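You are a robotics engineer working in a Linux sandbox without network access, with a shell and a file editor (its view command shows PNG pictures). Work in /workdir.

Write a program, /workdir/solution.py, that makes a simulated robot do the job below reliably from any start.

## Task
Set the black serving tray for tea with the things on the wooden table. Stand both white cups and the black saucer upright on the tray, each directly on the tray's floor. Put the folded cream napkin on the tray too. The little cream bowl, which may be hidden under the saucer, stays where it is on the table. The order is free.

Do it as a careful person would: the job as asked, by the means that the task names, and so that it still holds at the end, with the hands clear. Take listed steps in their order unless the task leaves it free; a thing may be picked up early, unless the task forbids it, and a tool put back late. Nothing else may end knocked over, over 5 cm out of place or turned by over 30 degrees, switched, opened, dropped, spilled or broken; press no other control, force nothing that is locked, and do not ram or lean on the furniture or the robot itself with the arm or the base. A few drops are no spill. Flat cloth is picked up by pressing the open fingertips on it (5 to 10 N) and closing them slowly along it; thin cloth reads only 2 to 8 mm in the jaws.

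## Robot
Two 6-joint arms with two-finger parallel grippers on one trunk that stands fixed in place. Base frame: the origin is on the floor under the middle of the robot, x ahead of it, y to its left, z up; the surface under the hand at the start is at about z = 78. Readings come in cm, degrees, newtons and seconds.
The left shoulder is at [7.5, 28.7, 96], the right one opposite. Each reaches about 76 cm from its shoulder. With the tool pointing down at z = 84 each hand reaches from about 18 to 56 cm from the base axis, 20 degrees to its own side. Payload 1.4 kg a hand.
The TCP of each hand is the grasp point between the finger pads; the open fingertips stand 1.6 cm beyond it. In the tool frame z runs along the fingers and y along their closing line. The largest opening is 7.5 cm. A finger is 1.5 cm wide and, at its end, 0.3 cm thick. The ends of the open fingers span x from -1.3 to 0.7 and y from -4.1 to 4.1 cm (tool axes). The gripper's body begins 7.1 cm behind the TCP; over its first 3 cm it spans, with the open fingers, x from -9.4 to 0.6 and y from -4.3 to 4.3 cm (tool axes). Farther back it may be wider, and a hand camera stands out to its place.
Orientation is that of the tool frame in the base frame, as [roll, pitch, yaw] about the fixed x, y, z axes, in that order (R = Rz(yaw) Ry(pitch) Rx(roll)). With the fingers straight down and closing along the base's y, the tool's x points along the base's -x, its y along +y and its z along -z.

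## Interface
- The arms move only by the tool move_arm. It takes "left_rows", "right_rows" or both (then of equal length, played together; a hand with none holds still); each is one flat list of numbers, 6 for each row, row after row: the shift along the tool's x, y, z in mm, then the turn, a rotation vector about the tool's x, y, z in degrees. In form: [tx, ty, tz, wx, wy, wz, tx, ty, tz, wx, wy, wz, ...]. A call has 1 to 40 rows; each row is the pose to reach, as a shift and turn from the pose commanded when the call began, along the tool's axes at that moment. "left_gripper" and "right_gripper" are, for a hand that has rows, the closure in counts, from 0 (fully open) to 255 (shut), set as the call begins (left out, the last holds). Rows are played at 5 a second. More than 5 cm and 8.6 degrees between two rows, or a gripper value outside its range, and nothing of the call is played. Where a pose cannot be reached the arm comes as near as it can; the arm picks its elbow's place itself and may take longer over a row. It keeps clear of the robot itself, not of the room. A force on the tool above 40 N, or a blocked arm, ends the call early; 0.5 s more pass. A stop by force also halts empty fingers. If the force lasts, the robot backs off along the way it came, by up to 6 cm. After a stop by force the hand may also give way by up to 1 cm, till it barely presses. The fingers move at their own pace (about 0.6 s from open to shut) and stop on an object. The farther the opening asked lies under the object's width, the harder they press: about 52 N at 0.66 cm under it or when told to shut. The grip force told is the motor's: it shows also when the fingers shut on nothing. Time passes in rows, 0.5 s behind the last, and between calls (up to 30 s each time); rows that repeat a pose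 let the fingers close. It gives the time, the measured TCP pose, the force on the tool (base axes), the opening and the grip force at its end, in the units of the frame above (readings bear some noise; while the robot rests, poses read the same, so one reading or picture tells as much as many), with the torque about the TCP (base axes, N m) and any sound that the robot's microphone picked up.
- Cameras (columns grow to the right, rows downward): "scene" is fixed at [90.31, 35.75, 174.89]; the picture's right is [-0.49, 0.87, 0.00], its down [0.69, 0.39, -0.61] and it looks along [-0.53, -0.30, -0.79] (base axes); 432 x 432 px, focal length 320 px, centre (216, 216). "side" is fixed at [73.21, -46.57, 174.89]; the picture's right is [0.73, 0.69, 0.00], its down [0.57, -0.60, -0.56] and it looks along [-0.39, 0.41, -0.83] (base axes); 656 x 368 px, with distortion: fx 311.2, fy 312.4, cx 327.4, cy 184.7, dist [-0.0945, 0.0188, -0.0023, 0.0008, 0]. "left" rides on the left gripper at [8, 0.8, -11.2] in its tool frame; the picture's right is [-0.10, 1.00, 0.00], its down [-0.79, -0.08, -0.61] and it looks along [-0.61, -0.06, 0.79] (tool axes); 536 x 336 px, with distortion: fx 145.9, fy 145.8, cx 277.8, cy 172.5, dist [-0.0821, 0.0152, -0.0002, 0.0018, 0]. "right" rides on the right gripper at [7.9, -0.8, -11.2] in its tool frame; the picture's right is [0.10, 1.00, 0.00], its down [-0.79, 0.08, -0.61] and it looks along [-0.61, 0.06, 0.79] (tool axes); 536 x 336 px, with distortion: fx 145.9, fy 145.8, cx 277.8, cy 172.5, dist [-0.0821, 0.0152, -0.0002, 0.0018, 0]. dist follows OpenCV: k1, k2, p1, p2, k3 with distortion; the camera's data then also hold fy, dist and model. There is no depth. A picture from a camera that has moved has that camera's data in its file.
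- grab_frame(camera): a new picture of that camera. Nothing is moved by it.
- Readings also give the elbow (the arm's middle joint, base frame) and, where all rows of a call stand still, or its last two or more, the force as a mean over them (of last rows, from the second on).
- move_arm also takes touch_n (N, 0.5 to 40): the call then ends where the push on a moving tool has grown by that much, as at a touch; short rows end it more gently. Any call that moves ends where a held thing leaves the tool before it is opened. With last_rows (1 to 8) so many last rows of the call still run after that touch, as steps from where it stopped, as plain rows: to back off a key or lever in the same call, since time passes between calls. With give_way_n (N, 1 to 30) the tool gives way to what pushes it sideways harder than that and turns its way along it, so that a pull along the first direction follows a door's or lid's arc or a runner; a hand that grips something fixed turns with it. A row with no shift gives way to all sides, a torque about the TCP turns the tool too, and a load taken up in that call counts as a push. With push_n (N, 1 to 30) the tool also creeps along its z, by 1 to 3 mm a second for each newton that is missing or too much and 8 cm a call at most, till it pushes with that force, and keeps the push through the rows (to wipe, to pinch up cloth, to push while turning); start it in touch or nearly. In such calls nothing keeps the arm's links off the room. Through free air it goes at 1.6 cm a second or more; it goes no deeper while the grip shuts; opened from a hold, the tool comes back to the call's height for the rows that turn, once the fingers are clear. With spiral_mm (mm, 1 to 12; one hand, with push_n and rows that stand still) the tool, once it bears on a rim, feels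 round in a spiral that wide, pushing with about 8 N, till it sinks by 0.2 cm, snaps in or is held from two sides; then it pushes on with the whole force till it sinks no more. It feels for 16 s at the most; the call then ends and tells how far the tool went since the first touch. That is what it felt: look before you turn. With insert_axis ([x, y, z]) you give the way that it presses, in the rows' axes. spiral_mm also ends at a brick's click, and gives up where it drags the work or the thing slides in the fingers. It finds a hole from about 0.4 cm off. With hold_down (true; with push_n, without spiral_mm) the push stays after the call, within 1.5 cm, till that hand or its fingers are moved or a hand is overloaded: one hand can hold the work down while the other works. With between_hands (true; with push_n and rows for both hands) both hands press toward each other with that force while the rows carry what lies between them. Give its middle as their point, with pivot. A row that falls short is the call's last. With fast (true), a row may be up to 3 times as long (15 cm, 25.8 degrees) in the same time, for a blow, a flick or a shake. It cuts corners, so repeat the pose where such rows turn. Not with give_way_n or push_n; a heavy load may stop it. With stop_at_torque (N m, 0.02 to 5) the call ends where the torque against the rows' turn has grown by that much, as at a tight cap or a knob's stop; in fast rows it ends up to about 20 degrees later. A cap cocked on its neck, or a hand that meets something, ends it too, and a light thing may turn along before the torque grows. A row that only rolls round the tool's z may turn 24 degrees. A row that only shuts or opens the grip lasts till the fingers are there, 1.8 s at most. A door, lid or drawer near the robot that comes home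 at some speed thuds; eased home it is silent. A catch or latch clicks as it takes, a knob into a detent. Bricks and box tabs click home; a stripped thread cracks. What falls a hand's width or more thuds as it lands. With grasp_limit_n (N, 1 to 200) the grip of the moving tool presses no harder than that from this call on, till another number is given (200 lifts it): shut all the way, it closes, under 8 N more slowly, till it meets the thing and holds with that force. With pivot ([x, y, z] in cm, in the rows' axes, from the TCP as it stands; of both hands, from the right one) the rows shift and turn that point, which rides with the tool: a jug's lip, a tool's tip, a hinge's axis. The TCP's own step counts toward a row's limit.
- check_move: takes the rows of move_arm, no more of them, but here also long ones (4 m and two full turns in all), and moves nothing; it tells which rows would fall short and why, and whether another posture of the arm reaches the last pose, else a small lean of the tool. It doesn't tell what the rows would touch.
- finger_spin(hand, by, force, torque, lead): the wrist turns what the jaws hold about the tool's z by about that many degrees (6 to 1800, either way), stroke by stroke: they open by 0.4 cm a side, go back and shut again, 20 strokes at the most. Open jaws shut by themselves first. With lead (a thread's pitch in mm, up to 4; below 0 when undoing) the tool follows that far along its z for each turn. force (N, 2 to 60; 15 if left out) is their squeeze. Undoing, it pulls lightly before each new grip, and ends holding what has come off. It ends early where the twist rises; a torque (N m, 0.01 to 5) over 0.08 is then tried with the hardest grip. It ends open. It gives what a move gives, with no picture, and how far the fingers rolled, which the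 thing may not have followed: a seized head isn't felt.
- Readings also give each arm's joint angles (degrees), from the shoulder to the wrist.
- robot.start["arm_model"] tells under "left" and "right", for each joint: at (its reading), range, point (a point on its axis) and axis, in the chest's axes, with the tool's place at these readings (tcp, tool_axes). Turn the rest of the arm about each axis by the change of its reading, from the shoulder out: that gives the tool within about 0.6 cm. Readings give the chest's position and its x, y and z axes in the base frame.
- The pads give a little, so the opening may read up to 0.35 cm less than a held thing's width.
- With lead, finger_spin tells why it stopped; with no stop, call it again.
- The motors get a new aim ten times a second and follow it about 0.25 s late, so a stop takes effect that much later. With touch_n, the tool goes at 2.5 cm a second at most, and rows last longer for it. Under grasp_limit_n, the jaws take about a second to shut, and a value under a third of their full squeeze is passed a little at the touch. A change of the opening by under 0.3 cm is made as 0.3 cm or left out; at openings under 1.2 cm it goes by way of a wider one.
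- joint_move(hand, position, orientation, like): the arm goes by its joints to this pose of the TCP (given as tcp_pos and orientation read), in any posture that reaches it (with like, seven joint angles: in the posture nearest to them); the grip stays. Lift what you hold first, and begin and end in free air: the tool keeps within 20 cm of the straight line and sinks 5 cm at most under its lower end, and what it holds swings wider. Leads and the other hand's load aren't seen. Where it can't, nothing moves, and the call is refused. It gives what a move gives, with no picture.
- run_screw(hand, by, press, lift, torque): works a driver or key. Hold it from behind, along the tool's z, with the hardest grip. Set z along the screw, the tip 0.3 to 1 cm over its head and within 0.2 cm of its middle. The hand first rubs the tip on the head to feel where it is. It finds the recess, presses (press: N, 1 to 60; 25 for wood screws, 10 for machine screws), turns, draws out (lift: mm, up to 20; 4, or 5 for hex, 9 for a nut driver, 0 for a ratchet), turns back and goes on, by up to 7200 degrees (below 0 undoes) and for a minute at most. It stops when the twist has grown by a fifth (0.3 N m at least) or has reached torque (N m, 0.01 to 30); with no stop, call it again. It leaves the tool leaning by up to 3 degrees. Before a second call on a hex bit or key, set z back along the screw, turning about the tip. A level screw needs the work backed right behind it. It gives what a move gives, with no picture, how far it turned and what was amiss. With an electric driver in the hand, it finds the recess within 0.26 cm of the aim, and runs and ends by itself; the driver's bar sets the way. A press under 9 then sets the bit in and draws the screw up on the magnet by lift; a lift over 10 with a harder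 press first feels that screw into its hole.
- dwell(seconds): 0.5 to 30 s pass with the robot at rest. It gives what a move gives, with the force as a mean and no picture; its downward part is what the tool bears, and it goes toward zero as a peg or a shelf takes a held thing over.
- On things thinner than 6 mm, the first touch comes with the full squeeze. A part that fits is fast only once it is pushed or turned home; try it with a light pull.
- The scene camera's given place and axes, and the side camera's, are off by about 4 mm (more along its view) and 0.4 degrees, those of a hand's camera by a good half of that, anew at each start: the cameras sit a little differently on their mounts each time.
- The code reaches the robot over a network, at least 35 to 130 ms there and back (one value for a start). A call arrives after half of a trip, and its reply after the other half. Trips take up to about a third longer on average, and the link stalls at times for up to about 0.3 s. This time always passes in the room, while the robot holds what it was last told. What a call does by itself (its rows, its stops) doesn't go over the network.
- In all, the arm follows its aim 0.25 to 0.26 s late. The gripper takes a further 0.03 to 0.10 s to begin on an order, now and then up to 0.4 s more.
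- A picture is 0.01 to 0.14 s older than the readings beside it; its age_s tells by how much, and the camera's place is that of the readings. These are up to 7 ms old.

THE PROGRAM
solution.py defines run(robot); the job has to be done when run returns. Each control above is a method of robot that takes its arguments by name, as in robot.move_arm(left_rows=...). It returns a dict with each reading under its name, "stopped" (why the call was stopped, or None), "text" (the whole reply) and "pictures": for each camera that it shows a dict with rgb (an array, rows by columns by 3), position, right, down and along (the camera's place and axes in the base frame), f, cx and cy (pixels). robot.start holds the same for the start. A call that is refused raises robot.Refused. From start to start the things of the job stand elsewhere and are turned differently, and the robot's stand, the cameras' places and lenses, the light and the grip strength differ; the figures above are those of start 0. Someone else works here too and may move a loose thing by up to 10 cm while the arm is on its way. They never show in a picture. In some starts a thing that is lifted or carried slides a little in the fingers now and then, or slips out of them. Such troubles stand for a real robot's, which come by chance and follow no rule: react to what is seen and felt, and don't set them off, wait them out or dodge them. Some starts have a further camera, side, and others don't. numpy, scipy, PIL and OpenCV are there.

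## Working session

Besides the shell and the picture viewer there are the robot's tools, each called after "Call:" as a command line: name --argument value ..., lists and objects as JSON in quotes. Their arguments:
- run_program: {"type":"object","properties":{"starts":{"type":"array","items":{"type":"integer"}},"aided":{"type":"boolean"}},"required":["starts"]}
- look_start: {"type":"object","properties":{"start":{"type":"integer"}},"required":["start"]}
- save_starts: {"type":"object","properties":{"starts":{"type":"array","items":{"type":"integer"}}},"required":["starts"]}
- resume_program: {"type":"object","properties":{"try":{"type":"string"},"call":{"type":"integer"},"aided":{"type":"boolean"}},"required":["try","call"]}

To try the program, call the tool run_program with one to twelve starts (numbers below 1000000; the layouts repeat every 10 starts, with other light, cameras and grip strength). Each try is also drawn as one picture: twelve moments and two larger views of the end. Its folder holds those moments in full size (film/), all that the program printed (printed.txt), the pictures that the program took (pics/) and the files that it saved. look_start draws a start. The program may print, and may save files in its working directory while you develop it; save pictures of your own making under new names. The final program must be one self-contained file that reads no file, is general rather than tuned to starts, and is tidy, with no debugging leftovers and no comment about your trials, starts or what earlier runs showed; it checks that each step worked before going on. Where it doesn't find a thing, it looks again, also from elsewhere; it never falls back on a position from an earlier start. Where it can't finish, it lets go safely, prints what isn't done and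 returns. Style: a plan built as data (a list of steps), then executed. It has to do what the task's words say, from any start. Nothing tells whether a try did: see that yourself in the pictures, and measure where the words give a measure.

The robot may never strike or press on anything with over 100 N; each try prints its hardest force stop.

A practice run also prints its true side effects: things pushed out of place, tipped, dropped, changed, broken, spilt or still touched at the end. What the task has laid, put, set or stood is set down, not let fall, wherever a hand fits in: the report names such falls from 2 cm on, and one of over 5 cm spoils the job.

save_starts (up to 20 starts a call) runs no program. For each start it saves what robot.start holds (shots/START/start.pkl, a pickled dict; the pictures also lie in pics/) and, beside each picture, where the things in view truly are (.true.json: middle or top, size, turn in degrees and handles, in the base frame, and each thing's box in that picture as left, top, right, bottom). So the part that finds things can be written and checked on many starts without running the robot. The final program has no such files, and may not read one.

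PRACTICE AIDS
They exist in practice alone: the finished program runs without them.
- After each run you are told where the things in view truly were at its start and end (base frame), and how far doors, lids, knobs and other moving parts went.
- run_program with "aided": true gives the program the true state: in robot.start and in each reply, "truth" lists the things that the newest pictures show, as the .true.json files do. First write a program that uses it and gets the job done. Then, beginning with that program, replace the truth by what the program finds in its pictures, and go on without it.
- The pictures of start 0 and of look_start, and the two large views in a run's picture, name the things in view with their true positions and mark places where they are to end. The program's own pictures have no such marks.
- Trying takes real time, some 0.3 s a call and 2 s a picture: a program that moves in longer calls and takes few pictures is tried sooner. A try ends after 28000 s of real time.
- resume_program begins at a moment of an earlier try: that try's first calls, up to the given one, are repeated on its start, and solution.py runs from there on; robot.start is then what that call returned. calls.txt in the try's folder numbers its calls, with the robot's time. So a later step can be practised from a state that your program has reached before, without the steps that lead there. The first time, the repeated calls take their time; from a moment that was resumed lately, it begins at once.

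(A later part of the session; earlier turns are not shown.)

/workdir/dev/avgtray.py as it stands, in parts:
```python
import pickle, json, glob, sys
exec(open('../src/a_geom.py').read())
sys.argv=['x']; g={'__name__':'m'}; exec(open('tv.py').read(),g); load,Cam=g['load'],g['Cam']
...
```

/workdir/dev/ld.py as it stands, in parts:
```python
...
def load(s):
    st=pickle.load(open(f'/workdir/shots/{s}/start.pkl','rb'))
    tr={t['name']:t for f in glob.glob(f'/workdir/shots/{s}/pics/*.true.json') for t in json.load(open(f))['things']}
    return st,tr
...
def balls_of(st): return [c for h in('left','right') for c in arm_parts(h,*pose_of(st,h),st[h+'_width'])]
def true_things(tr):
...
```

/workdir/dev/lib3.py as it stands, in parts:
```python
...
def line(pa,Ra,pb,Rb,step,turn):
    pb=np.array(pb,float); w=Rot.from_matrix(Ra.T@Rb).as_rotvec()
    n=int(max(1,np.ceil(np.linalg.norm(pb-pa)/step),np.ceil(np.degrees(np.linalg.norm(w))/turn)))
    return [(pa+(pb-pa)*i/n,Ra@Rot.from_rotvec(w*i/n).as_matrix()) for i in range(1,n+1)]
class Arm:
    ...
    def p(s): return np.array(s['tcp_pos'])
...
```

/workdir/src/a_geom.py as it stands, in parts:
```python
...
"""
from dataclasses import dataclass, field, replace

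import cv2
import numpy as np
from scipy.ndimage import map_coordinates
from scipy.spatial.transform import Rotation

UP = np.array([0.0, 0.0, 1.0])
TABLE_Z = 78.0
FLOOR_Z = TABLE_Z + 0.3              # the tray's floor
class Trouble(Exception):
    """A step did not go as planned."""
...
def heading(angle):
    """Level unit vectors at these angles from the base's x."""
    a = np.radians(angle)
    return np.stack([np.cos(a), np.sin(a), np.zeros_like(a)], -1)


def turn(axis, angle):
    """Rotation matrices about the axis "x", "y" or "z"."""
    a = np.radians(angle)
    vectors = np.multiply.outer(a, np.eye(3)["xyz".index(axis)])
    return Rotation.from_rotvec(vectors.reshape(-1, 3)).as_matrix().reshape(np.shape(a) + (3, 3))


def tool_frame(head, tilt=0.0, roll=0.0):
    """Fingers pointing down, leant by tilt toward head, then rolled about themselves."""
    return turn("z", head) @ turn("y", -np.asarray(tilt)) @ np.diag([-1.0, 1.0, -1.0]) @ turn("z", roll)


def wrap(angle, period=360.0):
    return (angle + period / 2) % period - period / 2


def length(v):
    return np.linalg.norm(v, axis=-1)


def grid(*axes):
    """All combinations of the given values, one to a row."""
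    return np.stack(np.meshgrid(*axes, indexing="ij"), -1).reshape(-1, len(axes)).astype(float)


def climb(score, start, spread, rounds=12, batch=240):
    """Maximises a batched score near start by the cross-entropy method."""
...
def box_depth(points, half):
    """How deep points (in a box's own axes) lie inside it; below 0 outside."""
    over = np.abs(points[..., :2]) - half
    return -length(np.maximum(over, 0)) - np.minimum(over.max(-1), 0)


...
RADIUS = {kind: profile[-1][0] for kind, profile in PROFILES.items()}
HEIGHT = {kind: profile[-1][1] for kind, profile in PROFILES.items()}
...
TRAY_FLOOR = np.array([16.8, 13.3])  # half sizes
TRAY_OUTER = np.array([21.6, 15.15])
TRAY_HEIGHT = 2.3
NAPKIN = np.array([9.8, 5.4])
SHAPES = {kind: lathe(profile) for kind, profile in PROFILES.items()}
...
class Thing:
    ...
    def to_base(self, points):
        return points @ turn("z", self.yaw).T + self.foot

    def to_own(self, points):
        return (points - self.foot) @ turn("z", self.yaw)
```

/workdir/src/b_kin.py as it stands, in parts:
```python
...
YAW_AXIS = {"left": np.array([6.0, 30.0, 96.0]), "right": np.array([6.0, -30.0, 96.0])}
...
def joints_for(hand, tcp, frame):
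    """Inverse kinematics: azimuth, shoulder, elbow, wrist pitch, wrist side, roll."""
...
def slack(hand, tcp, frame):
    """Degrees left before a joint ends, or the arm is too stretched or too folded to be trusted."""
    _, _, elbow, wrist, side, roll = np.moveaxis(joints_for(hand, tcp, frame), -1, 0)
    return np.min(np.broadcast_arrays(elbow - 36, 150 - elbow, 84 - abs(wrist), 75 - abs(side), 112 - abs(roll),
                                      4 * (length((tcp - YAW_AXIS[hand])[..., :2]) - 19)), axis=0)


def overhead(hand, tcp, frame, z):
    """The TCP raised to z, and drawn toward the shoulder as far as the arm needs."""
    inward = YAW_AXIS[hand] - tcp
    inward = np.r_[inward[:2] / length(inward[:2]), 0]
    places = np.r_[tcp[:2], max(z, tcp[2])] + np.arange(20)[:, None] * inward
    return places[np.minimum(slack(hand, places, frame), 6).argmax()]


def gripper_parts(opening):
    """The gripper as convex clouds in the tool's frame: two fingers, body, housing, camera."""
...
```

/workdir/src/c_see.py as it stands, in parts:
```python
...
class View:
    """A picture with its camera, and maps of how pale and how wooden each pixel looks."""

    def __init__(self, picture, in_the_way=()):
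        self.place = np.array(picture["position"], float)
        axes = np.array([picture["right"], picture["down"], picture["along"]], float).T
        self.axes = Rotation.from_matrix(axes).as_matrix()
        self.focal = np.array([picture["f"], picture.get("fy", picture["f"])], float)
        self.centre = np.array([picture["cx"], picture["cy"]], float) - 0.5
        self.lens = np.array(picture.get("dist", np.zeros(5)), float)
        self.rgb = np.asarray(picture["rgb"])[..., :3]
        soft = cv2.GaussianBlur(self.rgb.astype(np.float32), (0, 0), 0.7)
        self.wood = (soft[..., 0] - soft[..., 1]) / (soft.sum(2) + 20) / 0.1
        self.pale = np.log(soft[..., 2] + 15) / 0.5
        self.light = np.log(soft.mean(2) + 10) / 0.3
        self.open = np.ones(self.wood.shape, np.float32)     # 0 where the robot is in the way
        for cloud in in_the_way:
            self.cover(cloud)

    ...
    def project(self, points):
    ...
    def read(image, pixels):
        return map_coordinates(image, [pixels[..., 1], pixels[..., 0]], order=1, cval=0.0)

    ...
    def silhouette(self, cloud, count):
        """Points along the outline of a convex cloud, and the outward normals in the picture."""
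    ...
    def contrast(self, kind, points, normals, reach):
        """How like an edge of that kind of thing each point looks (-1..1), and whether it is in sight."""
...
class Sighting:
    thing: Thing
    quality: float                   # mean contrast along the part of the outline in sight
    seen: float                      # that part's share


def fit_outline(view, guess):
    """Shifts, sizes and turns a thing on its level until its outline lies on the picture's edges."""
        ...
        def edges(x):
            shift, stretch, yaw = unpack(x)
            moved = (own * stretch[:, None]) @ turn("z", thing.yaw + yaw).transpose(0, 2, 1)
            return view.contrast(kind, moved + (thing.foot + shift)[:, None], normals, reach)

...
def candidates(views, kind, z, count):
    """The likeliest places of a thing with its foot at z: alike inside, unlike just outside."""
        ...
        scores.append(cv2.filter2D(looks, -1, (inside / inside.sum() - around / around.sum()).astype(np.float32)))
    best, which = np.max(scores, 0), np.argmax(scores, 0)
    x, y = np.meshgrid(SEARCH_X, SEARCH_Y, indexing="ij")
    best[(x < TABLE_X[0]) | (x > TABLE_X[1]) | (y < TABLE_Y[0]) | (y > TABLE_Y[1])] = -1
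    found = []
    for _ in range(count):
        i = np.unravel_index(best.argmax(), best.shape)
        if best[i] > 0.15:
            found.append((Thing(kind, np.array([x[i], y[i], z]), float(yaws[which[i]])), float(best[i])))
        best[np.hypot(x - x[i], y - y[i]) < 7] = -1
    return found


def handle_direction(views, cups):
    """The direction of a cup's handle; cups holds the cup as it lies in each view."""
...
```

```bash
cd /workdir/src; cat >> c_see.py <<'EOF'


def fit_dish(view, guess, span):
    """A cup's or saucer's place as a hand camera sees it: free in height and, a little, in lean."""
    kind, rim = guess.kind, HEIGHT[guess.kind] * UP
    ring = heading(np.arange(0, 360, 9))
    x = np.zeros(5)

    def placed(points, x):
        lean = Rotation.from_rotvec(np.radians(np.c_[x[:, 3:], np.zeros(len(x))])).as_matrix()
        return (points - rim) @ lean.transpose(0, 2, 1) + (guess.foot + rim + x[:, :3])[:, None]

    for stage, reach in enumerate((4.0, 2.5, 1.5)):
        cloud = placed(SHAPES[kind], x[None])[0]
        points, normals = view.silhouette(cloud, 56)
        lean = Rotation.from_rotvec(np.radians([x[3], x[4], 0])).as_matrix()
        own = (points - guess.foot - rim - x[:3]) @ lean + rim

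        def score(tries):
            values, seen = view.contrast(kind, placed(own, tries), normals, reach)
            total = values.sum(1) / np.maximum(seen.sum(1), 30)
            if kind == "cup" and stage:
                on, within, below = (view.project(placed(r * ring + rim - z * UP, tries))
                                     for r, z in ((4.42, 0), (3.8, 0), (5.0, 0)))
                ridge = view.read(view.light, on) - (view.read(view.light, within) + view.read(view.light, below)) / 2
                total = total + 0.4 * (view.read(view.open, on) * ridge / (np.abs(ridge) + 1)).mean(1)
            return total - 0.01 * length(tries[:, 2:] / (1.0, 4.0, 4.0)) ** 2

        if stage == 0:
            steps = np.arange(-span, span + 0.01, 0.35)
            tries = grid(steps, steps, [-1.2, -0.6, 0, 0.6, 1.2], [0], [0])
            x = tries[score(tries).argmax()]
        x = climb(score, x, np.array([0.4, 0.4, 0.4, 3, 3]) / (1 + stage), rounds=8)[0]
    values, seen = view.contrast(kind, placed(own, x[None]), normals, reach)
    return Sighting(replace(guess, foot=guess.foot + x[:3]), values.sum() / max(seen.sum(), 1), seen.mean())


def plumb_error(view):
    """The turn that takes a hand camera's read axes to its true ones, from the room's upright edges.

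    Returns None where too few edges agree."""
    grey = cv2.cvtColor(np.ascontiguousarray(view.rgb), cv2.COLOR_RGB2GRAY) / 255.0
    lines = cv2.createLineSegmentDetector().detect((255 * grey ** 0.6).astype(np.uint8))[0]
    if lines is None:
        return None
    ends = lines.reshape(-1, 2, 2).astype(float)
    size = length(ends[:, 0] - ends[:, 1])
    rays = view.rays(ends).reshape(-1, 2, 3)
    normals = np.cross(rays[:, 0], rays[:, 1])
    normals /= length(normals)[:, None] + 1e-12
    level = length(rays.mean(1)[:, :2])
    keep = (size > 12) & (level > 0.5) & (np.abs(normals[:, 2]) < 0.22 * level) & (view.read(view.open, ends.mean(1)) > 0.99)
    normals, size, level = normals[keep], size[keep], level[keep]
    steps = np.radians(np.arange(-8, 8.01, 0.15))
    uprights = grid(steps, steps, [1])
    misfit = np.degrees(uprights @ normals.T / level) / (0.35 + 12 / size)
    best = (np.exp(-0.5 * misfit ** 2) @ size).argmax()
    if (np.abs(misfit[best]) < 2).sum() < 5 or np.abs(uprights[best, :2]).max() >= steps[-1]:
        return None
    return Rotation.from_rotvec([uprights[best, 1], -uprights[best, 0], 0]).as_matrix()


@dataclass
class Scene:
    tray: Thing = None
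    saucer: Thing = None
    napkin: Thing = None
    bowl: Thing = None
    cups: list = field(default_factory=list)

    def solids(self, *but):
        things = [self.tray, self.saucer, self.bowl, *self.cups]
        return [t for t in things if t is not None and not any(t is b for b in but)]

    def depth_on_tray(self, points):
        return box_depth(self.tray.to_own(points), TRAY_FLOOR)

    def missing(self):
        return ([kind for kind in ("tray", "saucer", "napkin") if getattr(self, kind) is None]
                + ["cup"] * (2 - len(self.cups)))


def sight(views, guess, offsets=None):
    """One thing fitted in every view, and the merged result; offsets are the views' own errors."""
    offsets = np.zeros((len(views), 3)) if offsets is None else offsets
    fits = [fit_outline(view, replace(guess, foot=guess.foot + offset)) for view, offset in zip(views, offsets)]
    weights = np.array([view.trust * fit.seen ** 2 * max(fit.quality - 0.3, 0.01) ** 2 + 1e-9
                        for view, fit in zip(views, fits)])
    weights /= weights.sum()

    def mean(values):
        return weights @ np.array(values)

    thing = replace(guess, foot=mean([fit.thing.foot for fit in fits] - offsets),
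                    yaw=mean([fit.thing.yaw for fit in fits]), half=mean([fit.thing.half for fit in fits]))
    return Sighting(thing, mean([fit.quality for fit in fits]), mean([fit.seen for fit in fits]), fits)


def best_of(sightings, least):
    good = [s for s in sightings if s.quality >= least and s.seen > 0.3]
    return max(good, key=lambda s: s.quality * s.seen ** 0.3, default=None)


def read_scene(views, before):
    """Finds all things in the views; before is the scene as last known."""
    scene = Scene()
    tray = best_of([sight(views, guess) for guess in candidates(views, "tray", TABLE_Z, 2)], 0.42)
    if tray is None:
        return scene
    scene.tray = tray.thing
    offsets = np.array([(fit.thing.foot - tray.thing.foot) * (fit.quality > 0.42 and fit.seen > 0.5) for fit in tray.fits])

    def level(guess):
        return replace(guess, foot=np.r_[guess.foot[:2], FLOOR_Z if scene.depth_on_tray(guess.foot) > 0 else TABLE_Z])

    napkin = best_of([sight(views, level(guess), offsets) for guess in candidates(views, "napkin", TABLE_Z, 2)], 0.5)
    scene.napkin = napkin and napkin.thing

    rounds = []
    for guess in candidates(views, "cup", TABLE_Z, 9):
        if scene.napkin and box_depth(scene.napkin.to_own(guess.foot), scene.napkin.half) > 1.0:
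            continue
        cup = best_of([sight(views, level(guess), offsets)], 0.5)
        if scene.depth_on_tray(guess.foot) < 0:
            bowl = best_of([sight(views, replace(guess, kind="bowl"), offsets)], 0.5)
            former = before.bowl is not None and bowl and length(bowl.thing.foot - before.bowl.foot) < 3
            if bowl and (cup is None or bowl.quality + 0.15 * former > cup.quality + 0.03):
                cup = bowl
        if cup and all(length(cup.thing.foot - other.thing.foot) > 6 for other in rounds):
            rounds.append(cup)
    rounds.sort(key=lambda s: -s.quality)
    scene.bowl = next((s.thing for s in rounds if s.thing.kind == "bowl"), None)
    for cup in [s for s in rounds if s.thing.kind == "cup"][:2]:
        cup.thing.yaw = handle_direction(views, [fit.thing for fit in cup.fits])
        scene.cups.append(cup.thing)

    z = TABLE_Z + (HEIGHT["bowl"] if scene.bowl is None else 0)
    saucer = best_of([sight(views, guess, offsets) for guess in candidates(views, "saucer", z, 3)], 0.58)
    if saucer:
        scene.saucer = saucer.thing
        scene.bowl = scene.bowl or Thing("bowl", np.r_[saucer.thing.foot[:2], TABLE_Z])
    elif before.saucer and before.tray and before.depth_on_tray(before.saucer.foot) > 0:
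        own = before.tray.to_own(before.saucer.foot)
        if abs(wrap(before.tray.yaw - scene.tray.yaw)) > 90:
            own[:2] *= -1
        scene.saucer = Thing("saucer", scene.tray.to_base(own))
    return scene
EOF
python3 - <<'EOF'
s=open('c_see.py').read()
s=s.replace('''    seen: float                      # that part's share
''','''    seen: float                      # that part's share
    fits: list = None                # the single views' sightings behind a merged one
''')
s=s.replace("def __init__(self, picture, in_the_way=()):\n","def __init__(self, picture, in_the_way=(), trust=1.0):\n        self.trust = trust\n")
s=s.replace("found.append((Thing(kind, np.array([x[i], y[i], z]), float(yaws[which[i]])), float(best[i])))","found.append(Thing(kind, np.array([x[i], y[i], z]), float(yaws[which[i]])))")
open('c_see.py','w').write(s)
EOF
cat > d_plan.py <<'EOF'


# ---------------------------------------------------------------- planning

HANDS = ("right", "left")
HEADS = np.arange(0.0, 360.0, 12.0)
FINGERTIPS = np.array([-0.3, 0.0, 1.6])              # between the tips, in the tool's frame
PICK_OPENING = {"cup": 4.4, "saucer": 3.5}
RELEASE_OPENING = {"cup": 2.4, "saucer": 1.6}
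PINCH_FROM_END = 4.8                 # the napkin is pinched this far from its end
NAPKIN_HANG = 15.0
NO_WAY = -99.0                       # the merit of what can't be done


def clearance(points, things):
    """The least distance from each set of points (..., n, 3) to these things."""
    least = np.full(points.shape[:-2], 9.0)
    for thing in things:
        own = thing.to_own(points)
        if thing.kind == "tray":
            aside = np.maximum(box_depth(own, TRAY_FLOOR + 0.3), -box_depth(own, TRAY_OUTER))
            above = own[..., 2] - TRAY_HEIGHT
        else:
            aside = length(own[..., :2]) - RADIUS[thing.kind]
            above = own[..., 2] - HEIGHT[thing.kind]
            if thing.kind == "cup":
                aside = np.minimum(aside, length(own[..., :2] - (6.0, 0)) - 1.4)
        gap = np.where((aside > 0) & (above > 0), np.hypot(aside, above), np.maximum(aside, above))
        least = np.minimum(least, gap.min(-1))
    return least


def merit(hand, tcp, frame, opening, things, shifts=(), enough=15.0):
    """How good poses are: room around the gripper plus slack in the joints, also after the shifts."""
    tcp, frame = np.broadcast_arrays(tcp[..., None], frame)
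    tcp = tcp[..., 0]
    ease = np.min([slack(hand, tcp + shift, frame) for shift in (0, *shifts)], axis=0)
    result = np.full(ease.shape, NO_WAY)
    can = ease >= 0
    if can.any():
        points = np.concatenate(gripper_parts(opening))
        points = points[(points @ frame[can][:, 2].T + tcp[can][:, 2]).min(1) < TABLE_Z + 10]
        room = clearance(tcp[can][:, None] + points @ frame[can].transpose(0, 2, 1), things) if len(points) else 9
        result[can] = np.where(room > 0.2, np.minimum(room, 2.5) + 1.5 * np.minimum(ease[can] / enough, 1), NO_WAY)
    return result


@dataclass
class Grasp:
    """A way to hold a dish by its wall, given for head 0; other heads turn it about the dish's axis."""
    kind: str
    frame: np.ndarray
    offset: np.ndarray               # from the dish's foot to the TCP
    back: np.ndarray                 # from there to where the fingers are clear of it
    cost: float = 0.0

    def pose(self, foot, head):
        spin = turn("z", head)
        return foot + spin @ self.offset, spin @ self.frame

    def merit(self, hand, feet, things, opening):
        """For each foot (first axis) and each of HEADS."""
        tcp, frame = self.pose(feet[:, None], HEADS)
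        return merit(hand, tcp, frame, opening, things, [4.5 * UP, turn("z", HEADS) @ self.back])


def cup_grasp(side, tilt):
    frame = turn("x", -5.0 * side) @ tool_frame(0, tilt)         # the wall flares by about 5 degrees
    offset = np.array([0, side * (RADIUS["cup"] - 0.35), HEIGHT["cup"] - 1.3]) + 0.3 * frame[:, 0]
    return Grasp("cup", frame, offset, 5.0 * UP, (max(tilt - 20, 0) / 25) ** 2)


def saucer_grasp(roll):
    frame = tool_frame(0, 57, roll)
    return Grasp("saucer", frame, np.array([-6.8, 0, 1.75]), -4.5 * frame[:, 2])


GRASPS = {"cup": [cup_grasp(side, tilt) for side in (1, -1) for tilt in (8, 20, 30, 40, 48)],
          "saucer": [saucer_grasp(roll) for roll in (90, -90)]}


def picks(scene, dish):
    """Each (hand, grasp, merit for each of HEADS) with which a dish can be picked up."""
    under = [scene.bowl] if dish.kind == "saucer" and dish.foot[2] > TABLE_Z + 1.5 else []
    found = []
    for hand in HANDS:
        for grasp in GRASPS[dish.kind]:
            value = grasp.merit(hand, dish.foot[None], scene.solids(dish, *under), PICK_OPENING[dish.kind])[0]
            if dish.kind == "cup":
                from_handle = np.abs(wrap(HEADS + 90 * np.sign(grasp.offset[1]) - dish.yaw))
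                value = np.where(from_handle >= 60, value - np.maximum(100 - from_handle, 0) / 50, NO_WAY)
            if value.max() > NO_WAY / 2:
                found.append((hand, grasp, value - grasp.cost))
    return found


def lay_merit(scene, hand, middles, way):
    """For laying the napkin about these middles, pinched end leading along way: the merits and tilts."""
    tilts = np.array([15.0, 25.0, 35.0])
    frames = tool_frame(np.full(3, way + 90), tilts)
    tcp = middles[:, None] + (NAPKIN[0] - PINCH_FROM_END) * heading(way) - frames @ FINGERTIPS
    value = merit(hand, tcp, frames, 7.5, scene.solids(), [NAPKIN_HANG * (UP - heading(way))]) - np.abs(tilts - 30) / 40
    return value.max(1), tilts[value.argmax(1)]


def napkin_hand(scene):
    return "right" if scene.napkin.foot[1] < 10 or scene.depth_on_tray(scene.napkin.foot) > 0 else "left"


def gaps(spots, fixed):
    """The free space between things on the tray, and to its walls, for a batch of layouts.

    A spot is (kind, places, half sizes along the tray's axes); gaps among the first so many are left out."""
    to_wall = {"saucer": 6.6, "cup": 3.4, "napkin": -0.2}
    between = {("cup", "cup"): 9.6, ("cup", "saucer"): 11.7, ("cup", "napkin"): 3.1, ("napkin", "saucer"): 7.2}
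    found = []
    for i, (kind, places, half) in enumerate(spots):
        if i >= fixed:
            found += list((TRAY_FLOOR - half - np.abs(places) - to_wall[kind]).T)
            for other, there, other_half in spots[:i]:
                found.append(-box_depth(places - there, half + other_half) - between[tuple(sorted((kind, other)))])
    return np.array(found)


def spot_of(scene, thing):
    half = np.zeros(2)
    if thing.kind == "napkin":
        half = np.abs(turn("z", thing.yaw - scene.tray.yaw)[:2, :2]) @ thing.half
        half = np.maximum(half - 0.3 * (half - np.sort(thing.half)[::1 if half[0] < half[1] else -1]), 0)
    return thing.kind, scene.tray.to_own(thing.foot)[None, :2], half


def arrange(scene, staying, moving):
    """Places on the tray for the moving things that leave most room and that the arms can serve.

    Returns them as things, in the same order, and the least gap."""
    cell = 1.6
    axes = [np.arange(-n, n + 1) * cell for n in (9, 7)]
    feet = scene.tray.to_base(grid(*axes, [FLOOR_Z - TABLE_Z]))
    choices = []                     # for each moving thing: its possible (yaw, half sizes, map of merits)
    for thing in moving:
        if thing.kind != "napkin":
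            maps = [value.max() + grasp.merit(hand, feet, scene.solids(*moving), RELEASE_OPENING[thing.kind]).max(1)
                    for hand, grasp, value in picks(scene, thing)]
            choices.append([(0.0, np.zeros(2), np.max(maps or [np.zeros(len(feet))], 0))])
        elif scene.depth_on_tray(thing.foot) > 0:
            choices.append([(thing.yaw, spot_of(scene, thing)[2], np.zeros(len(feet)))])
        else:
            ways = scene.tray.yaw + np.arange(4) * 90
            choices.append([(way, NAPKIN[::(-1) ** k], lay_merit(scene, napkin_hand(scene), feet, way)[0])
                            for k, way in enumerate(ways)])
    fixed = [spot_of(scene, thing) for thing in staying]
    rng = np.random.default_rng(0)
    results = []
    for choice in product(*choices):
        maps = [np.maximum(value, -8).reshape(len(axes[0]), -1) for _, _, value in choice]

        def spots(x):
            return fixed + [(thing.kind, x[:, 2 * i:2 * i + 2], choice[i][1]) for i, thing in enumerate(moving)]

        def score(x):
            ease = sum(map_coordinates(value, (x[:, 2 * i:2 * i + 2] / cell + (9, 7)).T, order=1, mode="nearest")
                       for i, value in enumerate(maps))
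            return 0.2 * ease - 0.6 * logsumexp(-gaps(spots(x), len(fixed)) / 0.6, axis=0)

        room = np.concatenate([TRAY_FLOOR - np.maximum(half, RADIUS.get(thing.kind, 0))
                               for thing, (_, half, _) in zip(moving, choice)])
        seeds = rng.uniform(-room, room, (12000, len(room)))
        for seed in seeds[np.argsort(-score(seeds))[:6]]:
            x, value = climb(score, seed, np.full(len(seed), 1.2), rounds=14)
            results.append((value, x, choice, gaps(spots(x[None]), len(fixed)).min()))
    _, x, choice, least = max(results, key=lambda result: result[0])
    return [replace(thing, foot=scene.tray.to_base(np.r_[x[2 * i:2 * i + 2], FLOOR_Z - TABLE_Z]), yaw=choice[i][0])
            for i, thing in enumerate(moving)], least


@dataclass
class Transfer:
    hand: str
    grasp: Grasp
    pick_head: float
    place_head: float


def plan_transfer(scene, dish, foot, to_come, options):
    """The best of the pick options for standing a dish on foot; to_come are things yet to be set."""
    best, best_value = None, NO_WAY / 2
    for hand, grasp, pick in options:
        place = grasp.merit(hand, foot[None], scene.solids(dish), RELEASE_OPENING[dish.kind])[0]
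        spin = HEADS[None] - HEADS[:, None]
        value = pick[:, None] + place[None] - np.abs(wrap(spin)) / 200
        if dish.kind == "cup":
            handle = foot + 6.2 * heading(dish.yaw + spin) + 3.4 * UP
            room = clearance(handle[..., None, :], [t for t in scene.solids(dish) + to_come if t.kind == "cup"]) - 1.3
            value = np.where(room > 0.3, value + np.minimum(room, 3) / 2, NO_WAY)
            value += 0.4 * np.minimum(scene.depth_on_tray(handle), 1.5)
        if value.max() > best_value:
            i, j = np.unravel_index(value.argmax(), value.shape)
            best, best_value = Transfer(hand, grasp, HEADS[i], HEADS[j]), value.max()
    if best is None:
        raise Trouble(f"no way to bring the {dish.kind} to its place")
    return best


def bearing(hand, point):
    out = point - YAW_AXIS[hand]
    return np.degrees(np.arctan2(out[1], out[0]))


def carry_path(hand, start, goal, load, things):
    """Level poses that swing a load (points in the tool's frame) about the shoulder, as low as is safe."""
    (tcp0, frame0), (tcp1, frame1) = start, goal
    joints0, joints1 = joints_for(hand, tcp0, frame0), joints_for(hand, tcp1, frame1)
    change = frame1 @ frame0.T
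    likely = (joints1 - joints0) @ (1, 0, 0, 0, 0, -1)
    spin = likely + wrap(np.degrees(np.arctan2(change[1, 0], change[0, 0])) - likely)
    count = int(max(length(tcp1 - tcp0) / 1.8, abs(spin) / 4.5)) + 2
    axis = YAW_AXIS[hand] * (1, 1, 0)
    radii = np.linspace(length((tcp0 - axis)[:2]), length((tcp1 - axis)[:2]), count)
    path = axis + radii[:, None] * heading(np.linspace(bearing(hand, tcp0), bearing(hand, tcp1), count))
    frames = turn("z", np.linspace(0, spin, count)) @ frame0
    heights = tcp1[2] + np.arange(3.5, 14, 0.5)
    points = np.concatenate(gripper_parts(1.0) + [load]) @ frames.transpose(0, 2, 1) + path[:, None]
    free = np.array([clearance(points + z * UP, things) >= 2.0 for z in heights])
    free[-1] = True
    needed = heights[free.argmax(0)]
    apart = np.abs(np.arange(count)[:, None] - np.arange(count))
    path[:, 2] = (needed - 0.6 * np.maximum(apart - 1, 0)).max(1)
    return [(overhead(hand, p, frame, p[2], 0), frame) for p, frame in zip(path, frames)]


def pinch_merit(scene, hand, napkin, shifts):
    """For pinching the napkin near its right end after these shifts: merits, tips and frames."""
    head = bearing(hand, napkin.foot) + wrap(napkin.yaw + 90 - bearing(hand, napkin.foot), 180)
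    frames = tool_frame(np.full(3, head), np.array([24.0, 30.0, 35.0]))
    tips = napkin.foot + shifts + max(napkin.half[0] - PINCH_FROM_END, 0) * heading(head - 90) + 0.4 * UP
    value = merit(hand, tips[:, None] - frames @ FINGERTIPS, frames, 7.5, scene.solids(), enough=22) + (0, 0.2, 0.3)
    return value.max(1), tips, frames[value.argmax(1)]


def plan_drag(scene, hand):
    """The shift of the napkin over the table that makes it easiest to pinch; often none is needed."""
    napkin = scene.napkin
    shifts = grid(np.arange(-20, 21, 2), np.arange(-20, 21, 2), [0])
    edge = napkin.to_base(grid(np.linspace(-1, 1, 9), np.linspace(-1, 1, 5), [0]) * np.r_[napkin.half, 0])
    room = np.array([clearance(edge + share * shifts[:, None], scene.solids()) for share in (0, 0.25, 0.5, 0.75, 1)])
    value = pinch_merit(scene, hand, napkin, shifts)[0] - 0.03 * length(shifts) - 0.3 * shifts.any(1)
    value[room.min(0) < min(1.5, room[0, 0])] = NO_WAY
    if value.max() < NO_WAY / 2:
        raise Trouble("the napkin can't be brought within reach")
    return shifts[value.argmax()]


def plan_slide(scene, napkin, shift):
    """Hand, tip and frame for sliding the napkin by shift under the shut fingertips."""
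    best, best_value = None, NO_WAY / 2
    for hand in HANDS:
        azimuth = bearing(hand, napkin.foot)
        options = grid(azimuth + np.arange(-45, 46, 15), [10, 25, 40, 48, 55], [90, -90], [1.5, 3.5])
        frames = tool_frame(*options[:, :3].T)
        tips = napkin.foot + options[:, 3:] * shift / length(shift) + 0.4 * UP
        value = np.min([merit(hand, tips + share * shift - frames @ FINGERTIPS, frames, 0, scene.solids(), [3 * UP])
                        for share in (0, 0.5, 1)], axis=0)
        value -= options[:, 3] / 10 + np.abs(options[:, 0] - azimuth) / 100 + (options[:, 1] / 60) ** 2
        if value.max() > best_value:
            best, best_value = (hand, tips[value.argmax()], frames[value.argmax()]), value.max()
    if best is None:
        raise Trouble("the napkin is out of reach")
    return best
EOF
python3 - <<'EOF'
s=open('a_geom.py').read()
s=s.replace("from dataclasses import dataclass, field, replace\n","from dataclasses import dataclass, field, replace\nfrom itertools import product\n")
s=s.replace("from scipy.spatial.transform import Rotation\n","from scipy.spatial.transform import Rotation\nfrom scipy.special import logsumexp\n")
open('a_geom.py','w').write(s)
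s=open('b_kin.py').read()
s=s.replace("def overhead(hand, tcp, frame, z):","def overhead(hand, tcp, frame, z, wanted=6):").replace("slack(hand, places, frame), 6)","slack(hand, places, frame), wanted)")
open('b_kin.py','w').write(s)
EOF
cat > /workdir/dev/t4.py <<'EOF'
exec(open('/workdir/dev/ld.py').read())
def draw(sc,extra=[]):
    im=np.full((320,440,3),230,np.uint8)
    def px(p): p=np.asarray(p); return np.stack([220-4*p[...,1],400-4*p[...,0]],-1).astype(np.int32)
    for t in [sc.tray,sc.saucer,sc.bowl,sc.napkin,*sc.cups]+extra:
        col=(0,0,200) if any(t is e for e in extra) else (0,0,0)
        if t.kind in('tray','napkin'):
            h=TRAY_FLOOR if t.kind=='tray' else t.half
            cv2.polylines(im,[px(t.to_base(np.array([[1,1,0],[1,-1,0],[-1,-1,0],[-1,1,0]])*np.r_[h,0]))],True,col,1)
            if t.kind=='napkin' and col[2]: cv2.circle(im,tuple(px(t.to_base(np.array([5.,0,0])))),3,col,-1)
        else:
            cv2.circle(im,tuple(px(t.foot)),int(4*RADIUS[t.kind]),col,1)
            if t.kind=='cup': cv2.line(im,tuple(px(t.foot+4.6*heading(t.yaw))),tuple(px(t.foot+7.4*heading(t.yaw))),col,3)
    return im,px
ims=[]
for s in range(10):
    st,tr=load(s); T=true_things(tr); t0=time.process_time()
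    sc=read_scene([View(st['pictures'][c],balls_of(st)) for c in('scene','side')],Scene()); t1=time.process_time()
    print(s,sc.missing(),'t %.1f'%(t1-t0),end=' ')
    cups=sorted(sc.cups,key=lambda c:c.foot[1]); moving=[sc.saucer,sc.napkin,*cups]; staying=[]
    im,px=draw(sc); out=[]
    for k in range(4):
        th=moving[0]; t1=time.process_time(); goal,least=arrange(sc,staying,moving); g=goal[0]
        print('| %s gap %.1f t%.1f'%(th.kind,least,time.process_time()-t1),end=' ')
        if th.kind=='napkin':
            sh=plan_drag(sc,'right'); m,tip,fr=pinch_merit(sc,'right',th,sh[None]); print('drag',sh[:2],'m%.1f'%m[0],'tilt %.0f'%np.degrees(np.arccos(-fr[0][2,2])),'lay m%.1f t%.0f'%tuple(v[0] for v in lay_merit(sc,'right',g.foot[None],g.yaw)),end='')
            if sh.any(): h,tp,f=plan_slide(sc,th,sh); print(' slide t%.0f'%np.degrees(np.arccos(-f[2,2])),end='')
            cv2.arrowedLine(im,tuple(px(th.foot)),tuple(px(th.foot+sh)),(200,0,0),1)
            sc.napkin=g
        else:
            t=plan_transfer(sc,th,g.foot,goal[1:],picks(sc,th)); g.yaw=th.yaw+t.place_head-t.pick_head
            a,b=t.grasp.pose(th.foot,t.pick_head),t.grasp.pose(g.foot,t.place_head)
            print(t.hand[0],'tilt %.0f'%np.degrees(np.arccos(-a[1][2,2])),'sl %.0f %.0f'%(slack(t.hand,*a),slack(t.hand,*b)),end='')
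            load_=(SHAPES[th.kind]+th.foot-a[0])@a[1]
            path=carry_path(t.hand,a,b,load_,sc.solids(th)); print(' h %.1f sl %.0f'%(max(p[2] for p,_ in path)-b[0][2],min(slack(t.hand,*p) for p in path)),end='')
            cv2.polylines(im,[px(np.array([p for p,_ in path]))],False,(0,160,0),1)
            for p,f in(a,b): cv2.line(im,tuple(px(p)),tuple(px(p-10*f[:,2])),(200,0,200),2)
            if th.kind=='saucer': sc.saucer=g
            else: sc.cups=[g if c is th else c for c in sc.cups]
        staying.append(g); moving=moving[1:]
    print()
    ims.append(np.minimum(im,draw(sc,staying)[0]))
ims+=[ims[0]*0]*2
cv2.imwrite('../pics/m1.png',np.vstack([np.hstack(ims[i:i+4]) for i in(0,4,8)]))
EOF
cd /workdir/dev; python3 t4.py
```

```text
0 [] t 1.2 | saucer gap 0.7 t1.9 r tilt 57 sl 21 36 h 5.0 sl 21| napkin gap 0.9 t2.0 drag [-6.  4.] m4.1 tilt 35 lay m3.9 t25 slide t40| cup gap 2.4 t1.8 r tilt 30 sl 18 36 h 4.5 sl 22| cup gap 2.4 t1.2 l tilt 30 sl 20 37 h 4.5 sl 20
1 [] t 1.1 | saucer gap 1.6 t1.8 r tilt 57 sl 20 18 h 5.0 sl 18| napkin gap 1.7 t1.8 drag [-2.  2.] m4.3 tilt 35 lay m3.9 t25 slide t25| cup gap 1.7 t1.6 r tilt 9 sl 37 34 h 4.5 sl 33| cup gap 1.6 t0.9 l tilt 9 sl 44 28 h 8.0 sl 13
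2 [] t 1.1 | saucer gap 1.7 t1.4 r tilt 57 sl 18 27 h 5.0 sl 19| napkin gap 1.7 t1.5 drag [0. 0.] m4.0 tilt 35 lay m3.9 t25| cup gap 1.7 t1.3 r tilt 21 sl 27 31 h 4.5 sl 26| cup gap 1.7 t0.8 l tilt 30 sl 28 32 h 6.0 sl 26
3 [] t 1.1 | saucer gap 1.6 t1.1 r tilt 57 sl 28 24 h 5.0 sl 24| napkin gap 1.7 t1.1 drag [-4.  2.] m4.0 tilt 35 lay m3.9 t25 slide t40| cup gap 1.6 t0.9 l tilt 48 sl 24 40 h 4.5 sl 20| cup gap 1.7 t0.6 l tilt 9 sl 45 24 h 4.5 sl 20
4 [] t 1.1 | saucer gap 1.1 t1.8 r tilt 57 sl 18 19 h 5.0 sl 18| napkin gap 1.1 t2.0 drag [-6.  6.] m4.3 tilt 35 lay m3.9 t25 slide t40| cup gap 2.0 t1.7 r tilt 9 sl 19 28 h 4.5 sl 21| cup gap 2.0 t0.8 l tilt 21 sl 26 32 h 4.5 sl 21
5 [] t 1.1 | saucer gap 1.6 t1.3 r tilt 57 sl 18 34 h 5.0 sl 18| napkin gap 1.6 t1.3 drag [-10. -12.] m4.3 tilt 35 lay m3.9 t25 slide t40| cup gap 1.6 t1.1 r tilt 30 sl 18 37 h 4.5 sl 18| cup gap 1.8 t0.4 l tilt 48 sl 25 27 h 4.5 sl 20
6 [] t 1.0 | saucer gap 1.0 t1.1 r tilt 57 sl 24 18 h 5.0 sl 18| napkin gap 1.1 t1.1 drag [-8. -8.] m4.2 tilt 30 lay m3.9 t35 slide t40| cup gap 1.7 t0.9 r tilt 48 sl 23 22 h 4.5 sl 18| cup gap 4.0 t0.5 l tilt 9 sl 41 31 h 4.5 sl 24
7 [] t 1.0 | saucer gap 1.7 t1.5 r tilt 57 sl 18 23 h 5.0 sl 18| napkin gap 1.7 t1.7 drag [-6.  4.] m4.1 tilt 30 lay m3.9 t25 slide t40| cup gap 1.6 t1.5 r tilt 9 sl 20 28 h 4.5 sl 22| cup gap 1.6 t0.8 l tilt 9 sl 38 33 h 4.5 sl 25
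8 [] t 1.2 | saucer gap 1.1 t0.8 r tilt 57 sl 18 24 h 5.0 sl 18| napkin gap 1.2 t0.8 drag [-10. -12.] m4.3 tilt 35 lay m3.9 t35 slide t40| cup gap 2.0 t0.7 r tilt 48 sl 14 25 h 5.0 sl 14| cup gap 4.1 t0.3 l tilt 21 sl 47 33 h 4.5 sl 28
9 [] t 1.4 | saucer gap 1.7 t1.8 r tilt 57 sl 19 25 h 5.0 sl 19| napkin gap 1.7 t2.0 drag [-8. -8.] m4.2 tilt 30 lay m3.9 t25 slide t40| cup gap 1.6 t1.8 r tilt 9 sl 26 31 h 4.5 sl 24| cup gap 1.6 t1.1 l tilt 21 sl 29 44 h 9.0 sl 29
```

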